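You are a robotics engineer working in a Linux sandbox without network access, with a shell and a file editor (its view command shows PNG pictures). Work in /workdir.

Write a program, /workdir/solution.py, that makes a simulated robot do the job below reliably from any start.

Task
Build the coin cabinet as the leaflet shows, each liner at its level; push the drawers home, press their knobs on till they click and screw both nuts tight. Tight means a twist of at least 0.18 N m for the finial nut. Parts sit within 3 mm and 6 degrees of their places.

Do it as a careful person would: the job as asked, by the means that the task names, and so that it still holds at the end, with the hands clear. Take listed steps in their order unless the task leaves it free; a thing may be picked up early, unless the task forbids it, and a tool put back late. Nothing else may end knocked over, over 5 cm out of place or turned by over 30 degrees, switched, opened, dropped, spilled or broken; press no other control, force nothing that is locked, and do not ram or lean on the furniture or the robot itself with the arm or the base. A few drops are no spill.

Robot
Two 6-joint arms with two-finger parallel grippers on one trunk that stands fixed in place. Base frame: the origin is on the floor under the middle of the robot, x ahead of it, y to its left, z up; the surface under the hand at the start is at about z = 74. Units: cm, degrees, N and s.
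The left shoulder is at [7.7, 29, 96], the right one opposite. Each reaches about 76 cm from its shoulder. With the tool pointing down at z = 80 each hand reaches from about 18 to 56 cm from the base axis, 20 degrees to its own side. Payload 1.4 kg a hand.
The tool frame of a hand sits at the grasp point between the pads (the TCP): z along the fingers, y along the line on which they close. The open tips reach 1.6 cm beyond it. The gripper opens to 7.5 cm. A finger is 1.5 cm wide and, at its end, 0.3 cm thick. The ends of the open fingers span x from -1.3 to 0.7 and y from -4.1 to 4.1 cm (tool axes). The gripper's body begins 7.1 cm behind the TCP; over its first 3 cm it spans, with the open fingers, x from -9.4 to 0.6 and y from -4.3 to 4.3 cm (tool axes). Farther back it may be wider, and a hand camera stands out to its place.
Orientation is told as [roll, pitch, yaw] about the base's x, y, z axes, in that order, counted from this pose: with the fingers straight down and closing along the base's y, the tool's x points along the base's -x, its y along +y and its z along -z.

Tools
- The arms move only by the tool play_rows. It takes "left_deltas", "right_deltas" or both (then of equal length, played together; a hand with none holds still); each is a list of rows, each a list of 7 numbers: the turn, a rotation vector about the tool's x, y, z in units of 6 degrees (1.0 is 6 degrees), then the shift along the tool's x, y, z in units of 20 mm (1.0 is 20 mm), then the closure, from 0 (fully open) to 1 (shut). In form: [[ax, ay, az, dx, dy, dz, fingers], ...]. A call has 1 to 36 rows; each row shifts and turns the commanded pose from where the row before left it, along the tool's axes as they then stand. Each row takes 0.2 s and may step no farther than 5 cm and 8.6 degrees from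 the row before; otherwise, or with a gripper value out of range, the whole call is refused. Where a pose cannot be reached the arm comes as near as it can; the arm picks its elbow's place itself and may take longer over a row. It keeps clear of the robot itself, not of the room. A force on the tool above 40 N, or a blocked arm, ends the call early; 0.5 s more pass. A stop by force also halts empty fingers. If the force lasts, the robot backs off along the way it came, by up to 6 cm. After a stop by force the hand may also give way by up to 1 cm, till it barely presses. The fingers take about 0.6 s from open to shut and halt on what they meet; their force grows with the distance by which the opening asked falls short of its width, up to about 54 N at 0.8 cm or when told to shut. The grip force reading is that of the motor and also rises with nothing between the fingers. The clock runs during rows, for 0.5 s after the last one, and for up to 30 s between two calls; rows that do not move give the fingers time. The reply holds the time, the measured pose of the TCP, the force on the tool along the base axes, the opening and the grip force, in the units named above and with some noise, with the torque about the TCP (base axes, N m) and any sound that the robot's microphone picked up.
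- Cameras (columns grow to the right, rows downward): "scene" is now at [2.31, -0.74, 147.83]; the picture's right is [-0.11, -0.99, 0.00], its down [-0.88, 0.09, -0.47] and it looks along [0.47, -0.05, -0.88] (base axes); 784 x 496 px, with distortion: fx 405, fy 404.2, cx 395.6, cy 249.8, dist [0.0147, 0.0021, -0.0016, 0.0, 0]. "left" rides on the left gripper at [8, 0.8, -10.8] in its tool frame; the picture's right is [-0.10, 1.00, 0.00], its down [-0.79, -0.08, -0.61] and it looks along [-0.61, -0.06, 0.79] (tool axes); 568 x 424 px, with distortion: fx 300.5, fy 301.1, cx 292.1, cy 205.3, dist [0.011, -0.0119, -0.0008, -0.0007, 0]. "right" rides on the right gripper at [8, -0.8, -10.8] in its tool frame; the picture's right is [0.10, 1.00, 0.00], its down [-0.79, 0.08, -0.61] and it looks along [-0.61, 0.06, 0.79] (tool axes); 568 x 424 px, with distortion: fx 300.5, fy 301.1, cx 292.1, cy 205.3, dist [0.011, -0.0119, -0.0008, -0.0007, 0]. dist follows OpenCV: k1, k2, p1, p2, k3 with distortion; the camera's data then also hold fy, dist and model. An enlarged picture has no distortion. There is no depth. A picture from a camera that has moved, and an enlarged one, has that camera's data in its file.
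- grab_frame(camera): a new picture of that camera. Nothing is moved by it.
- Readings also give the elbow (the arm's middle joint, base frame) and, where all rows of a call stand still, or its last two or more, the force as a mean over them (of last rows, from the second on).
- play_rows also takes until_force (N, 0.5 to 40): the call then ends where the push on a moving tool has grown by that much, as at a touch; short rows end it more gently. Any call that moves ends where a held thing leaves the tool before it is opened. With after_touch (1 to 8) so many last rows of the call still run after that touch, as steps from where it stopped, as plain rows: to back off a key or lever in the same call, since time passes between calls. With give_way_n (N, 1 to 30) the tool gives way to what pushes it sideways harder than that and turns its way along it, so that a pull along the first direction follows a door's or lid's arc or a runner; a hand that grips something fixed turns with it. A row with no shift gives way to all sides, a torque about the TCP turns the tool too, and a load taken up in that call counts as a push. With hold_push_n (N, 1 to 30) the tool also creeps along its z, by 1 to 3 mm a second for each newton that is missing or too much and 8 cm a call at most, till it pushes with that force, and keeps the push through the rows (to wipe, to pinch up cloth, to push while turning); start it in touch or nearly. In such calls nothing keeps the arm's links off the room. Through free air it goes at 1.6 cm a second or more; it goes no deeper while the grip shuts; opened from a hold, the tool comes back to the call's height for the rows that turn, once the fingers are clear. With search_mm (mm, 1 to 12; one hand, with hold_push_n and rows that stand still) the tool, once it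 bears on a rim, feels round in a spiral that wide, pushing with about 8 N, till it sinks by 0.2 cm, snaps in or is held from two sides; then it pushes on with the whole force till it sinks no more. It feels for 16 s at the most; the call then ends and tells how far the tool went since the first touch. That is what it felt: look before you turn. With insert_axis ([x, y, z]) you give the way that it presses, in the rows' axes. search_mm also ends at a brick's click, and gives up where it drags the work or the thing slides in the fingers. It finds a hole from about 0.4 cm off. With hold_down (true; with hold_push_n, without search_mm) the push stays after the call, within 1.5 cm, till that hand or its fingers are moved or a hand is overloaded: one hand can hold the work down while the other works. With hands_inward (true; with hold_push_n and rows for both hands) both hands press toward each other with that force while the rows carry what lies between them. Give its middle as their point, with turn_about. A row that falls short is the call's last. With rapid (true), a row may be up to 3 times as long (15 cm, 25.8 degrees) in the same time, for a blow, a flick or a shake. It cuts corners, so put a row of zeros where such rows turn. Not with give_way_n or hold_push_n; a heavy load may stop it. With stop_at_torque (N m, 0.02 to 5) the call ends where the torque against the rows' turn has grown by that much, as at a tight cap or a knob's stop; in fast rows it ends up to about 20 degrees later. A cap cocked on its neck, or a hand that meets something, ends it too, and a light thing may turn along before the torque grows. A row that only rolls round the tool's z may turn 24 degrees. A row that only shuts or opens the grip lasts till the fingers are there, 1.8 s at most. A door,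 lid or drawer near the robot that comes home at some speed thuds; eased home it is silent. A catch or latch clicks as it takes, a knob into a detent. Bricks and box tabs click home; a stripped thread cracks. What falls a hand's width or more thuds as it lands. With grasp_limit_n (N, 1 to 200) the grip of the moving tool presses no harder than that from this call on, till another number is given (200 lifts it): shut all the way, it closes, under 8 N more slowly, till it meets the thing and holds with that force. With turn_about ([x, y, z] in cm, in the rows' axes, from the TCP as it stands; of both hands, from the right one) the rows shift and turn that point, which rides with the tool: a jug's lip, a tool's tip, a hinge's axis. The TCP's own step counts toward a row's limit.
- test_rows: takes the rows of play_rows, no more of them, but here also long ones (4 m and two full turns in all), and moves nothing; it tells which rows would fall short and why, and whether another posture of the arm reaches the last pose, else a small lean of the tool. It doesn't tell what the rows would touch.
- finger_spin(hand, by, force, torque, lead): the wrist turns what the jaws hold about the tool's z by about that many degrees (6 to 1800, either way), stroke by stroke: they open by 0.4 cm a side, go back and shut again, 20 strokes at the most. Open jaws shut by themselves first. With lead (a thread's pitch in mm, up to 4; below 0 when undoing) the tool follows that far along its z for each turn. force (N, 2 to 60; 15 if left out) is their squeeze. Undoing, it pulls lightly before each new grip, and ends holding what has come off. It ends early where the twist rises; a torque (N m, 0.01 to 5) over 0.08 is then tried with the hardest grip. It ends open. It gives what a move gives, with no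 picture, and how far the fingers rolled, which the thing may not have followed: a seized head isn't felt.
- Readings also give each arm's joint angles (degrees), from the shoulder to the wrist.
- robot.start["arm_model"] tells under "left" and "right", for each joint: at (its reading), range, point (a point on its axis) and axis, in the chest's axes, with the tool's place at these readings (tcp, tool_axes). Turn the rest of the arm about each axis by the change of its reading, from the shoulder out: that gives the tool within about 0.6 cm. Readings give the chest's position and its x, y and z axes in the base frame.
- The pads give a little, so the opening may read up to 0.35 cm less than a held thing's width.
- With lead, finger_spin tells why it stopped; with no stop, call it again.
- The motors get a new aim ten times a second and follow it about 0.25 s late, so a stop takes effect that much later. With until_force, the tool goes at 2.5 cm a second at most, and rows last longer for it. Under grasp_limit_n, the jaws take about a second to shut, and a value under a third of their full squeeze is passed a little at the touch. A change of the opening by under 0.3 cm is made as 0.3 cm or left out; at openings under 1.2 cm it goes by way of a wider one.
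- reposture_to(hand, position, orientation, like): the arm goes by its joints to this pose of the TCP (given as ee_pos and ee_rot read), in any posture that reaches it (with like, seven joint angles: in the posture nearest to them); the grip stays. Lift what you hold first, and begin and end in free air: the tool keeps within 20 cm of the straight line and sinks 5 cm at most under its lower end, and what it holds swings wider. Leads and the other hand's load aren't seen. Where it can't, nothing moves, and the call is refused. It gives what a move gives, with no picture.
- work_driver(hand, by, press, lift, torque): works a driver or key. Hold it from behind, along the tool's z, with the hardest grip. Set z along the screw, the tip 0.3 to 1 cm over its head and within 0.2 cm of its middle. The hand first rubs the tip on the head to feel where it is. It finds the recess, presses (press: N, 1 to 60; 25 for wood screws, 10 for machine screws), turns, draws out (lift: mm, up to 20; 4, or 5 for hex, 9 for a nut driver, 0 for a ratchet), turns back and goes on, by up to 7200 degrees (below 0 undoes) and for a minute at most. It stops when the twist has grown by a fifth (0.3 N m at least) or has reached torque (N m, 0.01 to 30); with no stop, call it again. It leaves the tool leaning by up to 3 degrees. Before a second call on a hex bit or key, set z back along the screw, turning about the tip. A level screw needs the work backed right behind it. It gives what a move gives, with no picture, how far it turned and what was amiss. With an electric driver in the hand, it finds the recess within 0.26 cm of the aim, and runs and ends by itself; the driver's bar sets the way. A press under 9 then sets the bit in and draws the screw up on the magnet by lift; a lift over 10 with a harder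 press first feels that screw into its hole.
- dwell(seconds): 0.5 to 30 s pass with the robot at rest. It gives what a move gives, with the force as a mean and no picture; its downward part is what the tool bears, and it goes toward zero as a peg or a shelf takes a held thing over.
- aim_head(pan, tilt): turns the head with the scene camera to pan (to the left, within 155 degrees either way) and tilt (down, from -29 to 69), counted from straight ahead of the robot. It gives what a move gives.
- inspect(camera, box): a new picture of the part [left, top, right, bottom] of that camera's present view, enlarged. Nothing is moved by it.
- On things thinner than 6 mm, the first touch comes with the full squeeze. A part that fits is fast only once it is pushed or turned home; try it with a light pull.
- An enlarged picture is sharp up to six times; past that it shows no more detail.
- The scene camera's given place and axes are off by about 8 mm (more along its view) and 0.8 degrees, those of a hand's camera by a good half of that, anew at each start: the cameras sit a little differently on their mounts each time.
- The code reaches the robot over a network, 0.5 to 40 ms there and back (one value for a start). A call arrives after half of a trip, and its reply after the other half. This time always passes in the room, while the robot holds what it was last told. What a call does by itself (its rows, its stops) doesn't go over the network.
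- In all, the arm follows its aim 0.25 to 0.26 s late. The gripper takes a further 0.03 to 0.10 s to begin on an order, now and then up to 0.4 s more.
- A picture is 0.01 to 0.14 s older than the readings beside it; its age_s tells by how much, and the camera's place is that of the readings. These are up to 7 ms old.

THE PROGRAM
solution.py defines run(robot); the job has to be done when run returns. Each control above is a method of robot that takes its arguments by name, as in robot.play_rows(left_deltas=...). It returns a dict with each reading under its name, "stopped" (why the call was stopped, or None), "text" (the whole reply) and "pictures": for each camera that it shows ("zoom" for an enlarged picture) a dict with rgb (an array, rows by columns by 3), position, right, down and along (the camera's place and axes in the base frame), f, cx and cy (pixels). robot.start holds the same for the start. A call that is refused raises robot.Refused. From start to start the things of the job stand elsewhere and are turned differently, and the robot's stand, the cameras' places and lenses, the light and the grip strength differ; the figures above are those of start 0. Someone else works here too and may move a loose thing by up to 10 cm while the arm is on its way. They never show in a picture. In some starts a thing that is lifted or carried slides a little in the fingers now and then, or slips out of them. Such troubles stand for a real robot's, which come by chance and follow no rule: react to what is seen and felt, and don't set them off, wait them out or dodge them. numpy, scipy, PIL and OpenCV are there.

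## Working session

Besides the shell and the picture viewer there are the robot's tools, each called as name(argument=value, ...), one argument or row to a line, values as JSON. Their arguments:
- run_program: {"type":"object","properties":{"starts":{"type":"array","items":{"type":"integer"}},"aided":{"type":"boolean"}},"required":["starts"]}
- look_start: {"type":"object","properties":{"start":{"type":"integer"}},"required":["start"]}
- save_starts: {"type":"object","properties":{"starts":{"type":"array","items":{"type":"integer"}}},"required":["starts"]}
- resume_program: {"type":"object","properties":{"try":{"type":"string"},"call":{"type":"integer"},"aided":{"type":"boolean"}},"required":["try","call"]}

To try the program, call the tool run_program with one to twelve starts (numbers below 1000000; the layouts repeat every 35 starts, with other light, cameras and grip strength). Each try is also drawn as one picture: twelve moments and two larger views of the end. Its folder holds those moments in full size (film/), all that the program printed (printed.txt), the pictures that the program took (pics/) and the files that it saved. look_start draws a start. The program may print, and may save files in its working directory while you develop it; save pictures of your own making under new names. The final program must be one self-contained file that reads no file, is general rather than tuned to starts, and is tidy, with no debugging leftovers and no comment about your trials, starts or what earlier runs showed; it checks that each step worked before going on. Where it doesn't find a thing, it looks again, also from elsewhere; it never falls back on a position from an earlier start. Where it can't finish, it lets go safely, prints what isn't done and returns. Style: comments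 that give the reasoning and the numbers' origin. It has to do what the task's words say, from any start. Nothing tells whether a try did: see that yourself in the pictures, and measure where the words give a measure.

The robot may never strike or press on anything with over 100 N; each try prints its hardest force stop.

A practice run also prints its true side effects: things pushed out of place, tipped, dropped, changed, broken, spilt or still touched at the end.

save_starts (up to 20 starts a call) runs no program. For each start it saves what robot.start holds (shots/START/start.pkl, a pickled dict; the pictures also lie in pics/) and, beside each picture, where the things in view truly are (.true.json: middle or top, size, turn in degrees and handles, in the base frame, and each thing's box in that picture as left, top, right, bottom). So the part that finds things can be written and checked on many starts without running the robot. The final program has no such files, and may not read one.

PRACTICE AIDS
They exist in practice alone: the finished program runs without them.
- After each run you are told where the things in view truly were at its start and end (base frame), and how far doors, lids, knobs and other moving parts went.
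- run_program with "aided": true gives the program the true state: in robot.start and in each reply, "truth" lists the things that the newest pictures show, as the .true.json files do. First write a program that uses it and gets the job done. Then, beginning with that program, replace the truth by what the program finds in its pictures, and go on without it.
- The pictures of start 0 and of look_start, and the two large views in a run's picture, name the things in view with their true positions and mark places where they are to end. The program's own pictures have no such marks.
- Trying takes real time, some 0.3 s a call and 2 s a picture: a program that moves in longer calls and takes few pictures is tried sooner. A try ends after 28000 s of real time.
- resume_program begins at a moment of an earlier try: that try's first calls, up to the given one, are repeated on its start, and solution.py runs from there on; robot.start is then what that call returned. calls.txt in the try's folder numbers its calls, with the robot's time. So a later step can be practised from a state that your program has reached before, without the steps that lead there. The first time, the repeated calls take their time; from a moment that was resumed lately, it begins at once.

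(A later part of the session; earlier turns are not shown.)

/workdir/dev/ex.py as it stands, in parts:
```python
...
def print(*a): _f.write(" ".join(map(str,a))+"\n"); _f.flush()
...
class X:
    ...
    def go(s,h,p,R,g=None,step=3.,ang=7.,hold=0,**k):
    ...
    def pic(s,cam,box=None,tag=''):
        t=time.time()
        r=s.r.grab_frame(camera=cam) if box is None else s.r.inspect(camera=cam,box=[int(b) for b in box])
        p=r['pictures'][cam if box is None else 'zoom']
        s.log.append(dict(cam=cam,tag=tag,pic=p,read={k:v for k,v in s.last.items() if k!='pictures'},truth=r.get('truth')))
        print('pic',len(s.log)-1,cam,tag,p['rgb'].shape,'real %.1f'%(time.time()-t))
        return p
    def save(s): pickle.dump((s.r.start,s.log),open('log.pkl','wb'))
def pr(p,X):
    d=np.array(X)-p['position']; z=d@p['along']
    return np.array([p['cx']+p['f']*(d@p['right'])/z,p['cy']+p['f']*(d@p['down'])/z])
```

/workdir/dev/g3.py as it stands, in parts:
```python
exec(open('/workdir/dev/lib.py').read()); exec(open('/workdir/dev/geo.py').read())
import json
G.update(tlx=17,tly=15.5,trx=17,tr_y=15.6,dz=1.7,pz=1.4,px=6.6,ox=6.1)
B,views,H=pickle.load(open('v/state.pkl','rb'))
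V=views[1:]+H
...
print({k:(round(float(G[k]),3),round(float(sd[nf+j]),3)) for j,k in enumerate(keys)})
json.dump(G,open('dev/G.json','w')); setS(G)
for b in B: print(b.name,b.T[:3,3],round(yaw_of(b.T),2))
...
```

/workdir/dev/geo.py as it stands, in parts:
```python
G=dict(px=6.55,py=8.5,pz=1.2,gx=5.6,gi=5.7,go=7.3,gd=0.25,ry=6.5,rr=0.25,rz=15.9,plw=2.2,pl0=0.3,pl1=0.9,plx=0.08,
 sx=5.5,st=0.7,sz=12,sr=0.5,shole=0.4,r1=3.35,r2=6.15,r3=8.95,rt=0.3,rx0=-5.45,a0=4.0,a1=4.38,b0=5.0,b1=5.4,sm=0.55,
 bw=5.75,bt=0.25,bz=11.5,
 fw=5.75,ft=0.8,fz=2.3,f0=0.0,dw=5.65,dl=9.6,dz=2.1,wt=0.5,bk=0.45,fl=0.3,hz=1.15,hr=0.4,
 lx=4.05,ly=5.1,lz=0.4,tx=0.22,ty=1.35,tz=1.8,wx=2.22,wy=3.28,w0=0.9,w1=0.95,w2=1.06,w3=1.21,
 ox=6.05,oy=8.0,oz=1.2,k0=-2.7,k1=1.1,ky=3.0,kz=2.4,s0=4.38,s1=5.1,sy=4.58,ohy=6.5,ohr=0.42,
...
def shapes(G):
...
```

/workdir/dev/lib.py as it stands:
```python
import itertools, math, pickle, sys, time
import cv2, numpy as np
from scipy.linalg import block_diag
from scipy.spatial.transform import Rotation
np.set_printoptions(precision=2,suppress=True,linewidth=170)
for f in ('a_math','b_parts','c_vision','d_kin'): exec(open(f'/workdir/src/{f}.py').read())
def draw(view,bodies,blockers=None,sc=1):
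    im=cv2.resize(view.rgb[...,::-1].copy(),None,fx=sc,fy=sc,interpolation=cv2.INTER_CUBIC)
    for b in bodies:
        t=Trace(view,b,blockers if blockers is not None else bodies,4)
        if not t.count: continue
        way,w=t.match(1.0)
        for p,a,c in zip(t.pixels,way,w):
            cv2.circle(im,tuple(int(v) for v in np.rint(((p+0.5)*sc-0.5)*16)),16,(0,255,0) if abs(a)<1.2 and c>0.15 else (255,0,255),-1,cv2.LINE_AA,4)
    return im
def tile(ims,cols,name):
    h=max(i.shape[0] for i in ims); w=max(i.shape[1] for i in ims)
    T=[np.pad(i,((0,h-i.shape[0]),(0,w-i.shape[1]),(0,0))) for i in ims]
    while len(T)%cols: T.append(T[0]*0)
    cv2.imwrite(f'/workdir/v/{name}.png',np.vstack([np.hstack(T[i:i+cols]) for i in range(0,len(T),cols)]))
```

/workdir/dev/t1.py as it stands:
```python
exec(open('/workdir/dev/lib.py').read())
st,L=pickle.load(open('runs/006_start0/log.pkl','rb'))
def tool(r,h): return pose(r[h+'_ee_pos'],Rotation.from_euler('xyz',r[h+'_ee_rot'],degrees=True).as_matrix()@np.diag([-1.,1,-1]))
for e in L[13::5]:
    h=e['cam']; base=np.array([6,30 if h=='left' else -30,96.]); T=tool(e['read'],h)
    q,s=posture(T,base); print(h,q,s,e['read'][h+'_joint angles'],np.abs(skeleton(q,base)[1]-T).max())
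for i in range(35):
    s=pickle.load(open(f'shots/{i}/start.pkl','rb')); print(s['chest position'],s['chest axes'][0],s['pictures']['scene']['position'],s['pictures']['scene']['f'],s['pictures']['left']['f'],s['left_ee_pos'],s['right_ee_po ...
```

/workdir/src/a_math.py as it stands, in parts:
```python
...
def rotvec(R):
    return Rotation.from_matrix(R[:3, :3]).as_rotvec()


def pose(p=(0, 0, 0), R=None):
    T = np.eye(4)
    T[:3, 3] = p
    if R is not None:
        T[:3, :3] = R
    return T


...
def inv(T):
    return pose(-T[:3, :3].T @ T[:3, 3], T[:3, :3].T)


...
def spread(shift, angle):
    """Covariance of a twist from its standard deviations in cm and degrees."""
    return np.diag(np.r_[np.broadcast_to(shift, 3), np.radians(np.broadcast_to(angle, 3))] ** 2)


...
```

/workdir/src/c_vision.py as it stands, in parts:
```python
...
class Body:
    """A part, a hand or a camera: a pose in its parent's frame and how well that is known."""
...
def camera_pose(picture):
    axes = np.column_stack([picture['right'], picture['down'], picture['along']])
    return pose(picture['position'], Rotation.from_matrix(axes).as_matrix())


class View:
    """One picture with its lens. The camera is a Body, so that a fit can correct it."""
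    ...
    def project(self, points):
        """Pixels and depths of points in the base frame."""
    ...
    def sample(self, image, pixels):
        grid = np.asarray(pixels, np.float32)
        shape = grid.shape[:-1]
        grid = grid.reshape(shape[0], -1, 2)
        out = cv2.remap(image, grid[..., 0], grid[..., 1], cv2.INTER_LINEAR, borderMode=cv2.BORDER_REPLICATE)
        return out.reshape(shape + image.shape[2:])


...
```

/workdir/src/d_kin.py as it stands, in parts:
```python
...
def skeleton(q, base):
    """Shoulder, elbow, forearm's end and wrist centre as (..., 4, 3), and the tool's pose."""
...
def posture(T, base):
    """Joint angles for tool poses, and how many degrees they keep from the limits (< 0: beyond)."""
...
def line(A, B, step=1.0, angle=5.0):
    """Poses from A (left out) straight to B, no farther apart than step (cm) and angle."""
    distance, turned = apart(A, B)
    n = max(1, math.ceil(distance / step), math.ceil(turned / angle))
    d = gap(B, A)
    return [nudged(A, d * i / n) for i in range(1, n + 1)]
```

```bash
cd /workdir && sed -i 's/L\[13::5\]/L[18::5]/' dev/t1.py && python dev/t1.py
```

```text
left [-19.07  26.43 112.36  41.05   0.48 -18.97] 46.94878896140386 [19.1, 26.4, 0.0, 112.3, 41.1, 90.5, 19.0] 3.552713678800501e-15
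left [-8.31 50.61 40.85 88.46  0.11 -8.21] -0.45759998251345735 [8.3, 50.5, 0.0, 41.0, 88.4, 90.2, 8.2] 3.5344990823027445e-16
left [ -1.26  -2.32 125.18  57.25  -0.08 -81.06] 30.75470569697538 [1.3, -2.3, 0.0, 125.2, 57.2, 89.9, 81.1] 1.4210854715202004e-14
left [ 12.25  -5.04 127.27  57.65   0.08  11.85] 30.349843213151246 [-12.2, -5.0, 0.0, 127.3, 57.6, 90.1, -11.8] 1.4210854715202004e-14
left [-40.38  58.03  25.97  88.06   6.27 -38.63] -0.061663794284513074 [40.4, 58.1, 0.0, 25.8, 88.1, 96.2, 38.6] 1.5543122344752192e-15
left [-53.18  58.84  33.25  87.31  -0.4  -22.88] 0.6948902231816732 [53.2, 59.0, 0.0, 33.0, 87.4, 89.6, 22.9] 7.105427357601002e-15
right [-20.98  31.58 104.97  43.57  -0.26 -20.48] 44.4283534324429 [-21.0, 31.6, 0.0, 105.0, 43.6, 90.3, -20.5] 1.4210854715202004e-14
right [ 9.5  56.64 49.07 75.14 -0.26  9.6 ] 12.152291031820432 [9.5, 56.6, 0.0, 49.1, 75.1, 90.3, 9.6] 2.3245294578089215e-16
right [ -8.82  18.38 104.12  60.69  19.25  -8.71] 27.306775006270826 [-8.8, 18.4, 0.0, 104.1, 60.7, 70.7, -8.7] 7.105427357601002e-15
right [39.8  36.96 69.66 73.78  0.07  9.9 ] 14.22155816345095 [39.8, 37.0, 0.0, 69.6, 73.8, 89.9, 9.9] 1.4210854715202004e-14
right [ 49.4   33.11 106.57  20.07 -21.64  44.99] 50.597049925185225 [49.4, 33.1, 0.0, 106.6, 20.1, 111.6, 45.0] 1.4210854715202004e-14
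[0.01, -0.01, 95.99] [1.0, 0.0004, 0.0] [  2.31  -0.74 147.83] 405.0 300.5 [31.16, 11.91, 96.27] [27.2, -45.13, 101.06] [-6.1, 61.8]
[-0.01, 0.0, 96.0] [1.0, 0.0, 0.0] [  2.98   0.12 148.44] 396.6 300.5 [30.42, 13.65, 96.29] [25.87, -46.36, 96.23] [0.9, 56.9]
[-0.0, 0.01, 95.99] [1.0, 0.0, 0.0] [  1.72   1.22 147.39] 389.4 300.5 [29.43, 30.42, 103.01] [30.89, -36.82, 95.93] [10.9, 65.5]
[-0.0, 0.01, 95.99] [1.0, 0.0, 0.0] [  2.44   0.46 147.93] 307.4 300.5 [30.5, 13.49, 96.27] [35.16, -17.92, 96.29] [3.7, 61.0]
[0.0, 0.0, 95.98] [1.0, 0.0004, 0.0] [  2.53   2.59 148.46] 404.3 300.5 [29.7, 32.88, 96.23] [30.36, -38.68, 96.12] [19.9, 56.8]
[0.0, 0.01, 96.0] [1.0, 0.0004, 0.0] [  2.51  -1.19 148.07] 288.9 300.5 [32.42, 8.08, 96.29] [24.43, -47.97, 96.2] [-9.5, 59.8]
[0.02, -0.01, 95.99] [1.0, 0.0004, 0.0] [  2.65   0.41 148.12] 402.5 300.5 [36.27, 23.0, 96.24] [29.08, -41.42, 95.97] [3.2, 59.4]
[0.01, -0.0, 95.99] [1.0, 0.0, 0.0] [  2.54  -0.43 148.02] 358.2 300.5 [30.59, 13.41, 101.03] [27.51, -43.95, 100.87] [-3.4, 60.3]
[0.0, -0.01, 96.01] [1.0, 0.0004, 0.0] [  2.02   1.37 147.66] 346.4 300.5 [35.39, 17.54, 96.28] [27.59, -44.01, 99.51] [11.6, 63.2]
[-0.01, -0.0, 96.0] [1.0, 0.0, 0.0] [  2.12   1.03 147.68] 356.2 300.5 [30.1, 14.44, 96.35] [31.16, -12.05, 96.39] [8.8, 63.0]
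[-0.01, -0.01, 96.01] [1.0, 0.0004, 0.0] [  2.62   0.73 148.12] 349.6 300.5 [36.72, 28.73, 96.39] [28.91, -41.41, 96.04] [5.8, 59.4]
[0.01, 0.01, 95.99] [1.0, 0.0, 0.0] [  1.01   2.04 147.04] 341.7 300.5 [30.66, 24.76, 96.32] [29.47, -40.66, 98.95] [20.0, 68.8]
```

```bash
cd /workdir && cat > dev/mk.sh <<'E'
#!/bin/bash
# usage: mk.sh experiment.py : throw-away solution = libs + experiment
cd /workdir
{ echo "import itertools, math, pickle, sys, time"; echo "import cv2, numpy as np"; echo "from scipy.linalg import block_diag"; echo "from scipy.spatial.transform import Rotation"; cat src/a_math.py src/d_kin.py dev/ex.py $1; } > solution.py
E
chmod +x dev/mk.sh
cat > dev/e1.py <<'E'
BL=np.array([6,30,96.]); BR=np.array([6,-30,96.])
def gq(x,h,q1,g=None):
    base=BL if h=='left' else BR
    q0=posture(pose(*x.cmd[h]),base)[0]; q1=np.array(q1,float)
    n=int(np.abs(q1-q0).max()/3)+1
    P=skeleton(np.linspace(q0,q1,n+1),base)[1]
    if g is not None: x.g[h]=g
    rows=[]
    for A,B in zip(P,P[1:]):
        D=inv(A)@B; rows.append([*np.degrees(rotvec(D))/6,*D[:3,3]/2,x.g[h]])
    for i in range(0,n,36): x.last=x.r.play_rows(**{h+'_deltas':[[float(v) for v in r] for r in rows[i:i+36]]})
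    x.cmd[h]=(P[-1][:3,3],P[-1][:3,:3])
    print(h,'q',q1,'got',posture(pose(*x.pose(h)),base)[0],{k:v for k,v in x.last.items() if k not in x.r.start and 'joints allow' not in k})
def run(robot):
    x=X(robot)
    gq(x,'right',[-10,-30,95,80,0,0]); gq(x,'left',[10,-30,95,80,0,0])
    x.last=robot.aim_head(pan=0,tilt=58)
    p=x.pic('scene',tag='all'); c=pr(p,[38,5,104]); box=[c[0]-150,c[1]-95,c[0]+150,c[1]+95]
    x.pic('scene',box,tag='bg')
    for g in (0,1):
      for a in (38,83,128,173,-7,-52,-97,-142):
        xa=np.array([np.cos(np.radians(a)),0,np.sin(np.radians(a))]); z=np.array([0,-1.,0])
        T=pose(np.array([38,-5,104])+4.4*xa,np.c_[xa,np.cross(z,xa),z]); q,s=posture(T,BL); print(a,q,s)
        if s<1: continue
        gq(x,'left',q,g); x.pic('scene',box,tag='hand'); x.pic('left',tag='own')
    x.save()
E
dev/mk.sh dev/e1.py
```

```text
(no output)
```

run_program(
  starts=[0],
)

```text
start 0: the program ran to its end; ended at 71 s after 38 calls; force stops 0; side effects: none; picture: runs/008_start0/film.png
truly, at the start (base frame, cm): cabinet plinth middle [51.1, -2.7, 82.0], turned -92.0 degrees; cabinet side middle [52.9, 35.8, 80.8], turned 179.0 degrees; cabinet side middle [52.6, 17.8, 80.8], turned 179.0 degrees; cabinet back middle [58.2, 26.8, 80.5], turned -91.0 degrees; coin drawer middle [31.9, 34.6, 75.9], turned -91.0 degrees; dime liner middle [42.1, -19.7, 75.7], turned -90.0 degrees; coin drawer middle [31.7, 19.6, 75.9], turned -91.0 degrees; cent liner middle [28.6, -13.6, 75.7], turned -116.0 degrees; coin drawer middle [44.3, 34.5, 75.9], turned -91.0 degrees; nickel liner middle [42.1, -32.7, 75.7], turned -90.0 degrees; coin drawer middle [44.1, 19.5, 75.9], turned -91.0 degrees; quarter liner middle [31.3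, -32.7, 75.7], turned -90.0 degrees; cabinet top middle [54.3, -22.3, 76.8], turned -90.0 degrees; name board middle [58.7, -39.0, 76.8], turned -90.0 degrees; drawer knob middle [30.6, -45.1, 75.7], turned -134.0 degrees; drawer knob middle [34.7, -42.7, 76.1], turned -90.0 degrees
truly, at the end (base frame, cm): cabinet plinth middle [51.1, -2.7, 82.0], turned -92.0 degrees; cabinet side middle [52.9, 35.8, 80.8], turned 179.0 degrees; cabinet side middle [52.6, 17.8, 80.8], turned 179.0 degrees; cabinet back middle [58.2, 26.8, 80.5], turned -91.0 degrees; coin drawer middle [31.9, 34.6, 75.9], turned -91.0 degrees; dime liner middle [42.1, -19.7, 75.7], turned -90.0 degrees; coin drawer middle [31.7, 19.6, 75.9], turned -91.0 degrees; cent liner middle [28.6, -13.6, 75.7], turned -116.0 degrees; coin drawer middle [44.3, 34.5, 75.9], turned -91.0 degrees; nickel liner middle [42.1, -32.7, 75.7], turned -90.0 degrees; coin drawer middle [44.1, 19.5, 75.9], turned -91.0 degrees; quarter liner middle [31.3, -32.7, 75.7], turned -90.0 degrees; cabinet top middle [54.3, -22.3, 76.8], turned -90.0 degrees; name board middle [58.7, -39.0, 76.8], turned -90.0 degrees; drawer knob middle [30.6, -45.1, 75.7], turned -134.0 degrees; drawer knob middle [34.7, -42.7, 76.1], turned -90.0 degrees
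```

```bash
cd /workdir && cut -c1-200 runs/008_start0/dbg.txt | grep -v ^pic | head -24; cat > dev/t1.py <<'E'
exec(open('/workdir/dev/lib.py').read())
st,L=pickle.load(open('runs/008_start0/log.pkl','rb'))
tile([cv2.resize(e['pic']['rgb'][...,::-1],(560,355)) for e in L if e['tag']!='own'],3,'a')
E
python dev/t1.py
```

```text
right q [-10. -30.  95.  80.   0.   0.] got [-10.17 -29.82  94.92  80.2    0.08  -0.55] {}
left q [ 10. -30.  95.  80.   0.   0.] got [  8.87 -29.45  94.54  79.91   0.7   -1.01] {}
38 [-29.85  19.41 126.43 -55.83 -60.15 128.  ] -10.0
83 [-29.85  19.41 126.43 -55.83 -60.15 173.  ] -55.0
128 [ -29.85   19.41  126.43  -55.83  -60.15 -142.  ] -24.00000000000003
173 [-29.85  19.41 126.43 -55.83 -60.15 -97.  ] 20.999999999999986
left q [-29.85  19.41 126.43 -55.83 -60.15 -97.  ] got [-29.77  19.02 126.48 -55.5  -59.73 -96.8 ] {}
-7 [-29.85  19.41 126.43 -55.83 -60.15  83.  ] 27.84504864159353
left q [-29.85  19.41 126.43 -55.83 -60.15  83.  ] got [-29.68  19.5  125.91 -55.41 -60.32  82.6 ] {}
-52 [-29.85  19.41 126.43 -55.83 -60.15  38.  ] 27.84504864159353
left q [-29.85  19.41 126.43 -55.83 -60.15  38.  ] got [-29.79  19.33 126.19 -55.39 -60.29  38.21] {}
-97 [-29.85  19.41 126.43 -55.83 -60.15  -7.  ] 27.84504864159353
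left q [-29.85  19.41 126.43 -55.83 -60.15  -7.  ] got [-29.68  19.31 126.15 -55.39 -60.32  -6.74] {}
-142 [-29.85  19.41 126.43 -55.83 -60.15 -52.  ] 27.84504864159353
left q [-29.85  19.41 126.43 -55.83 -60.15 -52.  ] got [-29.93  18.97 126.31 -55.44 -60.33 -51.64] {}
38 [-29.85  19.41 126.43 -55.83 -60.15 128.  ] -10.0
83 [-29.85  19.41 126.43 -55.83 -60.15 173.  ] -55.0
128 [ -29.85   19.41  126.43  -55.83  -60.15 -142.  ] -24.00000000000003
173 [-29.85  19.41 126.43 -55.83 -60.15 -97.  ] 20.999999999999986
left q [-29.85  19.41 126.43 -55.83 -60.15 -97.  ] got [-29.76  19.08 126.03 -55.31 -60.43 -96.68] {}
-7 [-29.85  19.41 126.43 -55.83 -60.15  83.  ] 27.84504864159353
left q [-29.85  19.41 126.43 -55.83 -60.15  83.  ] got [-29.59  19.15 125.67 -55.22 -60.38  82.15] {}
-52 [-29.85  19.41 126.43 -55.83 -60.15  38.  ] 27.84504864159353
left q [-29.85  19.41 126.43 -55.83 -60.15  38.  ] got [-29.7   18.95 125.96 -55.28 -60.36  38.07] {}
```

View /workdir/v/a.png

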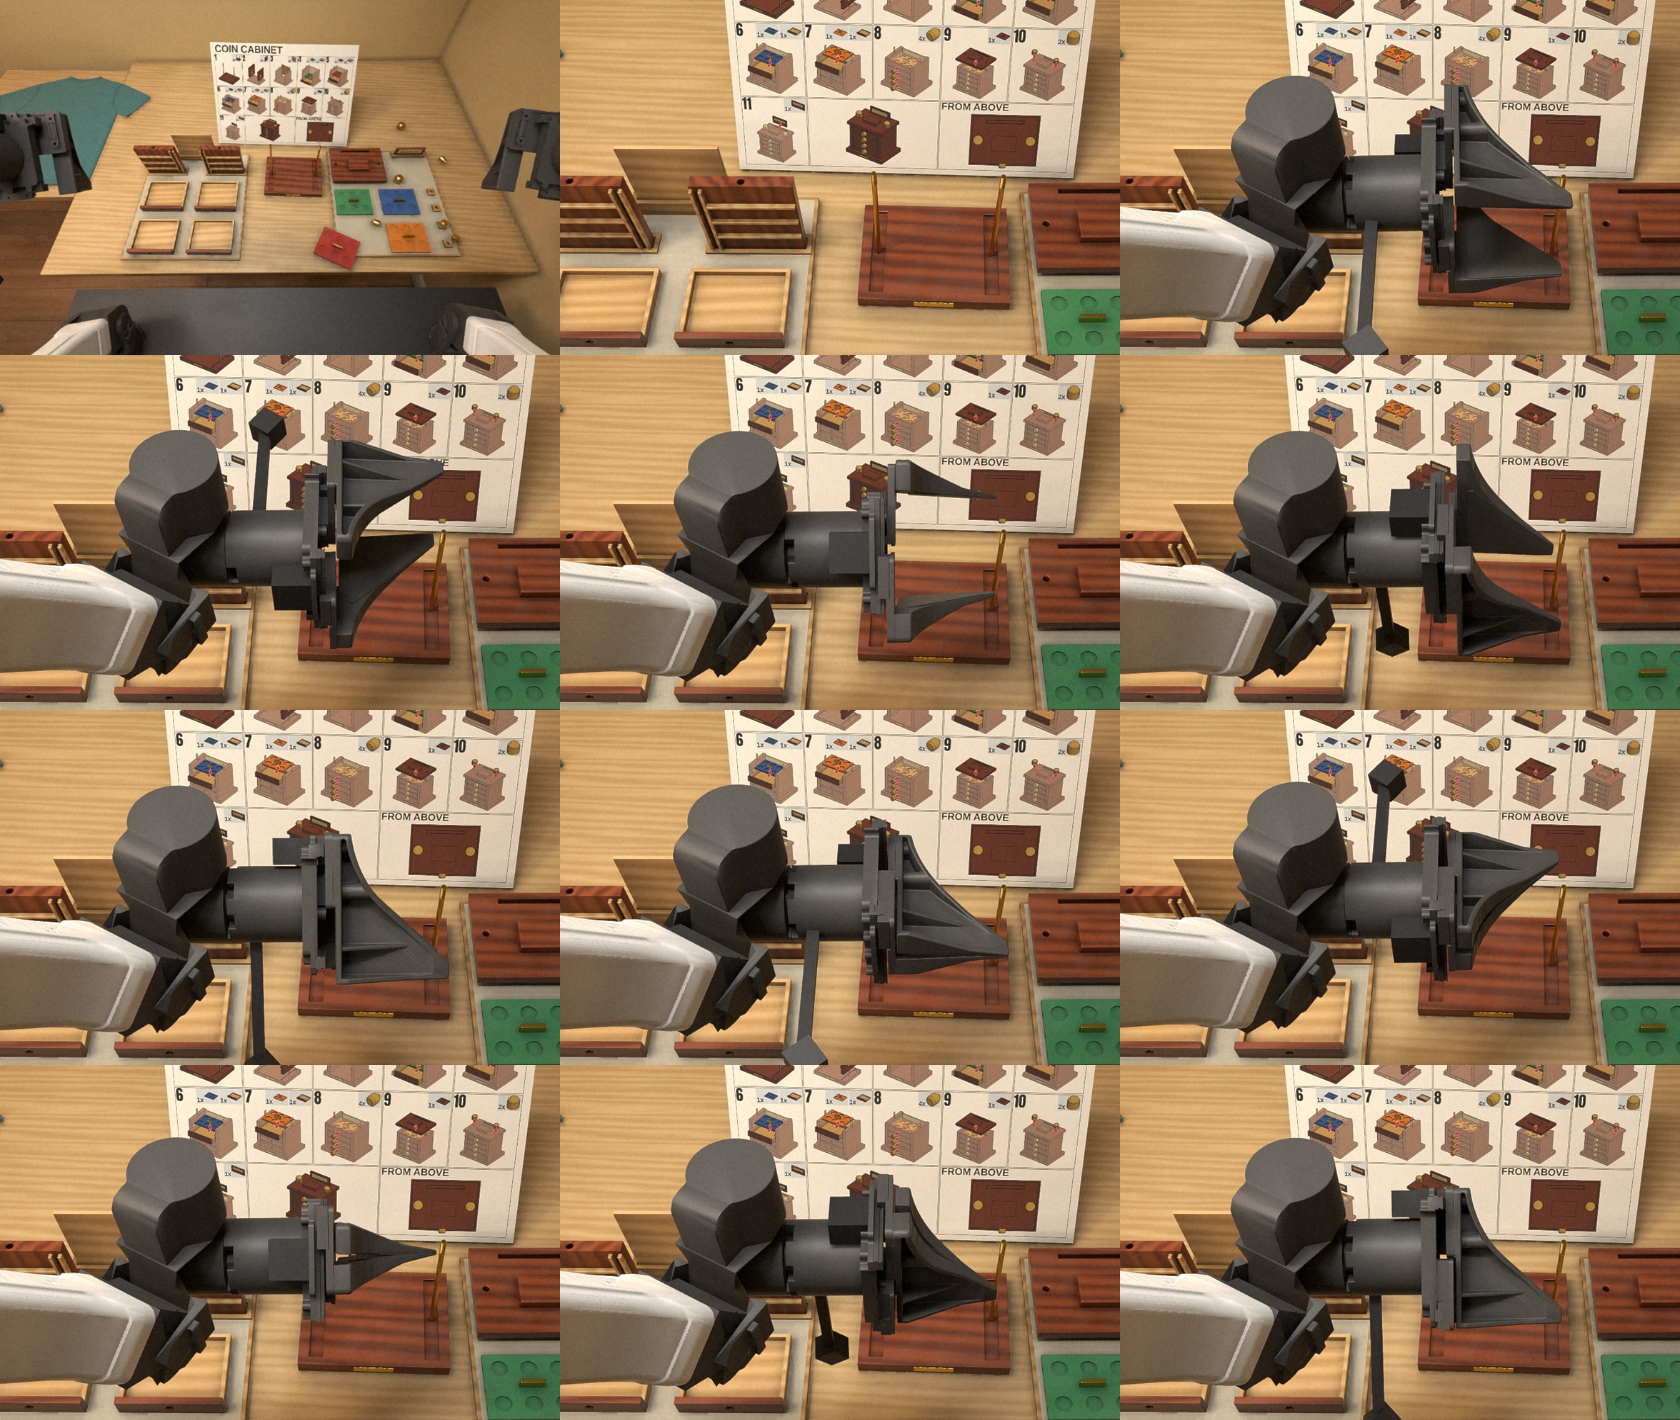

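```bash
cd /workdir && cat > dev/t2.py <<'E'
exec(open('/workdir/dev/lib.py').read()); exec(open('/workdir/dev/geo.py').read())
import json
G.update(json.load(open('dev/G.json'))); S=shapes(G)
B,_,_=pickle.load(open('v/state.pkl','rb'))
for b in B: b.shape=S[b.name]
st,L=pickle.load(open('runs/008_start0/log.pkl','rb'))
cam=Body('scene',T=camera_pose(L[0]['pic']),cov=spread(0.8,0.8))
vs=[View(L[i]['pic'],cam) for i in (0,1)]
fit(vs[:1],B,[cam],B); cam.cov=spread(.3,.2); fit(vs,B,[cam],B); print(gap(cam.T,camera_pose(L[0]['pic'])))
def tool(r,h): return pose(r[h+'_ee_pos'],Rotation.from_euler('xyz',r[h+'_ee_rot'],degrees=True).as_matrix()@np.diag([-1.,1,-1]))
base=np.array([6,30,96.]); off=np.array([-0.17,-0.02,0.4,-1.2,0.04,1.88])
st_=0.1; ax=[np.arange(-12,12,st_),np.arange(-8,8,st_),np.arange(-24,3,st_)]
out=[]
for op in (7.5,0):
    P=np.stack(np.meshgrid(*ax,indexing='ij'),-1).reshape(-1,3).astype(np.float32); idx=np.arange(len(P))
    for e in L:
        if e['tag']!='hand' or abs(e['read']['left_opening']-op)>1: continue
        v=View(e['pic'],cam); rgb=v.rgb.astype(int); m=((rgb[...,0]-rgb[...,2])<22)&(rgb.max(2)<140)&(np.abs(rgb-L[1]['pic']['rgb']).max(2)>14)
        m=cv2.dilate(cv2.morphologyEx(m.astype(np.uint8),cv2.MORPH_CLOSE,np.ones((5,5))),np.ones((3,3)))
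        T=skeleton(posture(tool(e['read'],'left'),base)[0]+off,base)[1]
        px=np.rint(v.project(at(T,P[idx]))[0]).astype(int); ins=np.all((px>=0)&(px<v.size),1); pc=np.clip(px,0,v.size-1)
        idx=idx[~ins|(m[pc[:,1],pc[:,0]]>0)]
        if op==0 and len(out)==2:
            # side view rectified onto tool plane y=0
            g=np.stack(np.meshgrid(ax[2],ax[0]),-1); Q=np.stack([g[...,1],0*g[...,0],g[...,0]],-1)
            side=v.sample(v.rgb,v.project(at(T,Q))[0])
    V=np.zeros(len(P),bool); V[idx]=1; V=V.reshape([len(a) for a in ax])
    out+= [(V.sum(1),ax[2],ax[0]),(V.sum(0),ax[2],ax[1])]
    for z in (1.2,0.5,0,-1,-2,-3,-4,-5,-6,-7,-8,-9,-10,-11,-12,-14):
        s=V[:,:,np.argmin(np.abs(ax[2]-z))]; i,j=np.nonzero(s)
        if len(i): print(op,'z',z,'x %.1f %.1f y %.1f %.1f'%(ax[0][i.min()],ax[0][i.max()],ax[1][j.min()],ax[1][j.max()]))
ims=[]
for a,u,w in out+[(side,ax[2],ax[0])]:
    im=cv2.cvtColor(np.where(a>0,150-np.clip(a,0,100),255).astype(np.uint8),cv2.COLOR_GRAY2BGR) if a.ndim==2 else cv2.convertScaleAbs(a[...,::-1].copy(),alpha=1.6)
    im=cv2.resize(im,None,fx=2.5,fy=2.5)
    for k in range(int(u[0]),int(u[-1])+1): x=int((k-u[0])*25+1); cv2.line(im,(x,0),(x,999),(0,0,255) if k%5==0 else (200,200,0),1) if k%1==0 else 0; cv2.putText(im,str(k),(x,12),0,.4,(0,0,0)) if k%2==0 else 0
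    for k in range(int(w[0]),int(w[-1])+1): x=int((k-w[0])*25+1); cv2.line(im,(0,x),(999,x),(0,0,255) if k%5==0 else (200,200,0),1); cv2.putText(im,str(k),(0,x),0,.4,(0,0,0))
    ims.append(im)
tile([ims[2],ims[4],ims[1],ims[3]],2,'a')
E
python dev/t2.py
```

```text
[ 0.56  0.22  0.94  0.01 -0.   -0.  ]
7.5 z 1.2 x -1.0 0.7 y -4.3 4.1
7.5 z 0.5 x -1.7 0.7 y -4.5 4.2
7.5 z 0 x -2.2 0.7 y -4.7 4.4
7.5 z -1 x -3.1 0.8 y -4.9 4.6
7.5 z -2 x -4.0 11.9 y -7.0 5.7
7.5 z -3 x -4.9 11.9 y -7.7 6.2
7.5 z -4 x -6.2 11.9 y -8.0 6.7
7.5 z -5 x -9.2 11.9 y -8.0 7.3
7.5 z -6 x -9.7 11.9 y -8.0 7.5
7.5 z -7 x -9.7 11.9 y -8.0 7.2
7.5 z -8 x -9.6 1.1 y -5.1 4.3
7.5 z -9 x -9.4 -1.6 y -2.8 2.8
7.5 z -10 x -9.3 -1.6 y -2.8 2.8
7.5 z -11 x -7.7 10.2 y -2.7 2.8
7.5 z -12 x -7.2 10.8 y -3.5 2.8
7.5 z -14 x -7.2 -1.7 y -2.9 2.8
0 z 1.2 x -0.9 0.7 y -0.3 0.2
0 z 0.5 x -1.6 0.7 y -0.5 0.3
0 z 0 x -2.0 0.7 y -0.6 0.5
0 z -1 x -2.9 0.8 y -0.9 0.7
0 z -2 x -3.8 0.9 y -1.4 1.1
0 z -3 x -4.8 1.0 y -1.9 1.5
0 z -4 x -6.2 1.1 y -2.4 1.9
0 z -5 x -9.2 1.2 y -3.0 2.4
0 z -6 x -9.4 1.2 y -3.3 2.5
0 z -7 x -9.3 1.4 y -4.6 4.3
0 z -8 x -9.5 1.2 y -5.1 4.3
0 z -9 x -9.3 -1.6 y -2.8 2.9
0 z -10 x -9.3 -1.5 y -2.8 2.8
0 z -11 x -7.6 10.2 y -2.8 2.8
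0 z -12 x -7.2 10.7 y -3.5 2.8
0 z -14 x -7.2 -1.6 y -2.9 2.8
```

View /workdir/v/a.png

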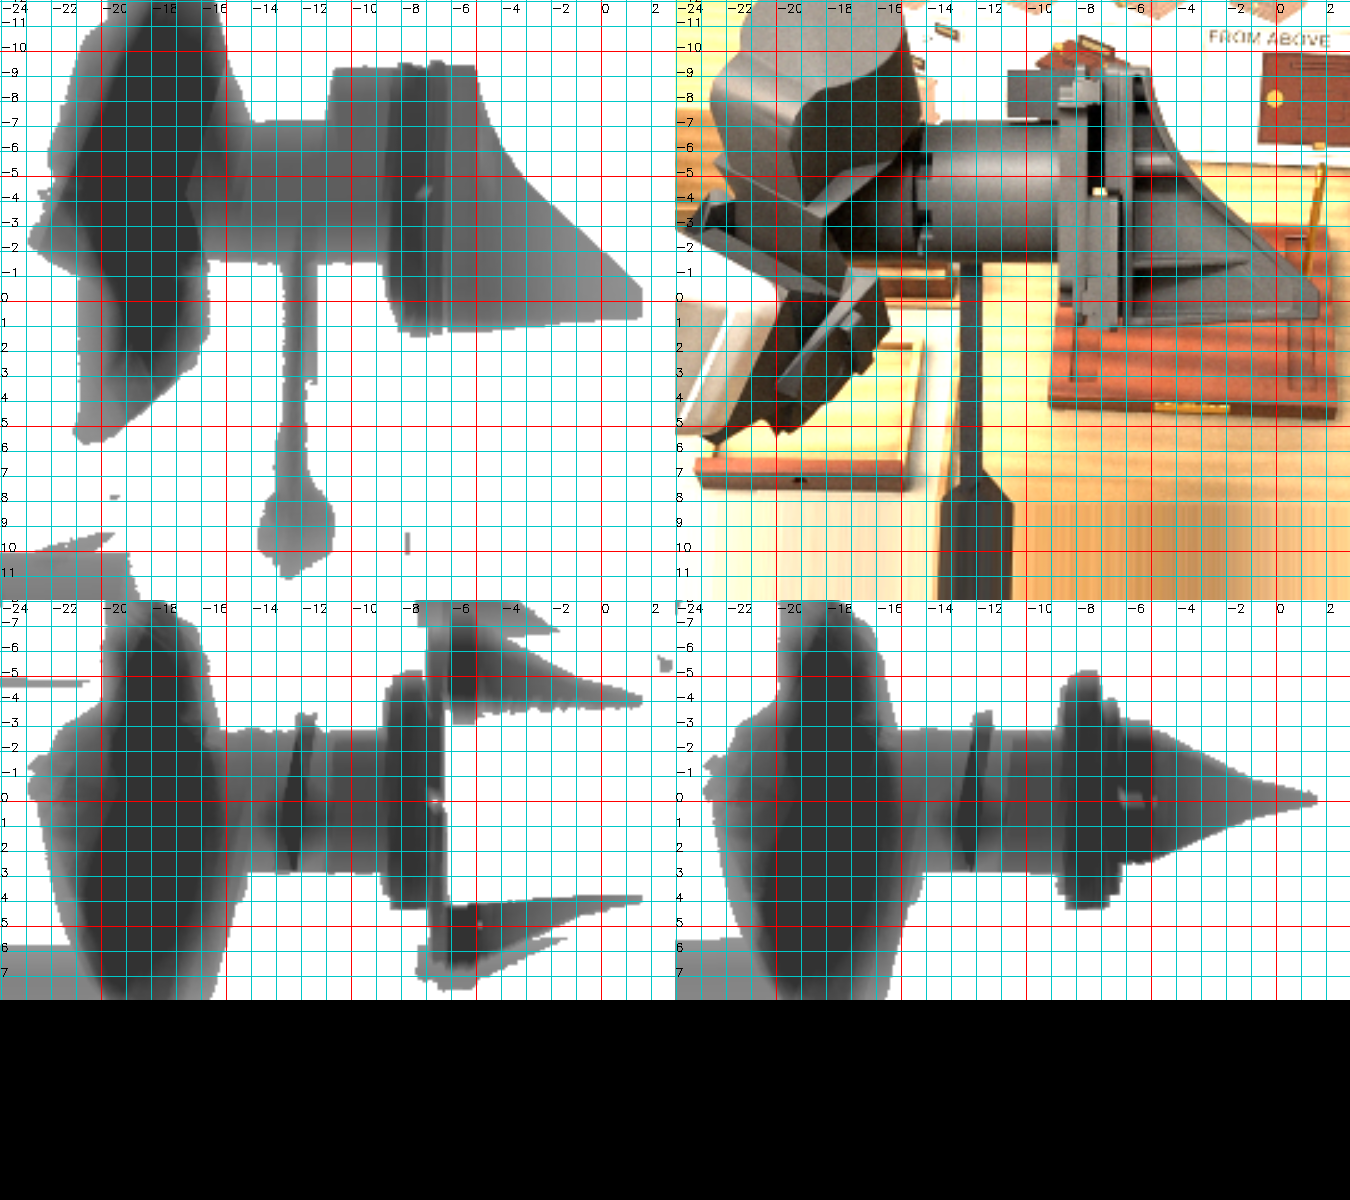

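```bash
cd /workdir && sed -n '1,/^def run/p' dev/e1.py | head -n -1 > dev/e0.py && cat dev/e0.py > dev/e2.py && cat >> dev/e2.py <<'E'
def step(x,h,d,hold=0,**k):
    p,R=x.cmd[h]; rows=[[0,0,0,*[float(v) for v in R.T@np.array(d,float)/2],x.g[h]]]+[[0]*6+[x.g[h]]]*hold
    x.last=x.r.play_rows(**{h+'_deltas':rows},**k); x.cmd[h]=(p+d,R); q,Q=x.pose(h)
    print('step',d,'cmd',p+d,'read',q,'err',q-p-d,np.degrees(Ro.from_matrix(Q@R.T).as_rotvec()),'F',x.last[h+'_wrist_force'],x.last['stopped'],x.last['t'])
def run(robot):
    x=X(robot); h='left'
    gq(x,'right',[-10,-30,95,80,0,0])
    x.go(h,[36,2,84],[0,0,0],g=1)
    for ax in (EX,EY,EZ):
        for s in (1,-1):
            for i in range(7): step(x,h,ax*0.05*s)
    x.go(h,[36,2,77],[0,0,0])
    print('dwell'); x.last=robot.dwell(seconds=3); print(x.pose(h)[0],x.last['text'][:600])
    r=robot.play_rows(left_deltas=[[0,0,0,0,0,0.2,1]]*8,until_force=6); x.last=r; print(r['text'][:900]); x.cmd[h]=x.pose(h)
    for i in range(2): step(x,h,EZ*0,hold=2)
    for i in range(6): step(x,h,-EZ*0.15,hold=2)
    for i in range(8): step(x,h,EZ*0.15,hold=2)
    x.go(h,[41.5,2,77],[0,0,0]); x.go(h,[41.5,2,76.1],[0,0,0])
    for i in range(14): step(x,h,EX*0.35,hold=1)
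    x.pic('left')
    x.go(h,[38,2,80],[0,0,0])
E
dev/mk.sh dev/e2.py
```

```text
(no output)
```

run_program(
  starts=[0],
)

```text
start 0: the program ran to its end; ended at 75 s after 81 calls; force stops 0; side effects: none; picture: runs/009_start0/film.png
truly, at the start (base frame, cm): cabinet plinth middle [51.1, -2.7, 82.0], turned -92.0 degrees; cabinet side middle [52.9, 35.8, 80.8], turned 179.0 degrees; cabinet side middle [52.6, 17.8, 80.8], turned 179.0 degrees; cabinet back middle [58.2, 26.8, 80.5], turned -91.0 degrees; coin drawer middle [31.9, 34.6, 75.9], turned -91.0 degrees; dime liner middle [42.1, -19.7, 75.7], turned -90.0 degrees; coin drawer middle [31.7, 19.6, 75.9], turned -91.0 degrees; cent liner middle [28.6, -13.6, 75.7], turned -116.0 degrees; coin drawer middle [44.3, 34.5, 75.9], turned -91.0 degrees; nickel liner middle [42.1, -32.7, 75.7], turned -90.0 degrees; coin drawer middle [44.1, 19.5, 75.9], turned -91.0 degrees; quarter liner middle [31.3, -32.7, 75.7], turned -90.0 degrees; cabinet top middle [54.3, -22.3, 76.8], turned -90.0 degrees; name board middle [58.7, -39.0, 76.8], turned -90.0 degrees; drawer knob middle [30.6, -45.1, 75.7], turned -134.0 degrees; drawer knob middle [34.7, -42.7, 76.1], turned -90.0 degrees
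truly, at the end (base frame, cm): cabinet plinth middle [53.1, -1.7, 82.0], turned -107.0 degrees; cabinet side middle [52.9, 35.8, 80.8], turned 179.0 degrees; cabinet side middle [52.6, 17.8, 80.8], turned 179.0 degrees; coin drawer middle [31.9, 34.6, 75.9], turned -91.0 degrees; dime liner middle [42.1, -19.7, 75.7], turned -90.0 degrees; coin drawer middle [31.7, 19.6, 75.9], turned -91.0 degrees; cent liner middle [28.6, -13.6, 75.7], turned -116.0 degrees; nickel liner middle [42.1, -32.7, 75.7], turned -90.0 degrees; coin drawer middle [44.1, 19.5, 75.9], turned -91.0 degrees; quarter liner middle [31.3, -32.7, 75.7], turned -90.0 degrees; cabinet top middle [54.3, -22.3, 76.8], turned -90.0 degrees; name board middle [58.7, -39.0, 76.8], turned -90.0 degrees; drawer knob middle [30.6, -45.1, 75.7], turned -134.0 degrees; drawer knob middle [34.7, -42.7, 76.1], turned -90.0 degrees; drawer knob middle [35.4, -24.7, 75.7], turned 64.0 degrees; drawer knob middle [56.8, -49.9, 74.9], turned 120.0 degrees
```

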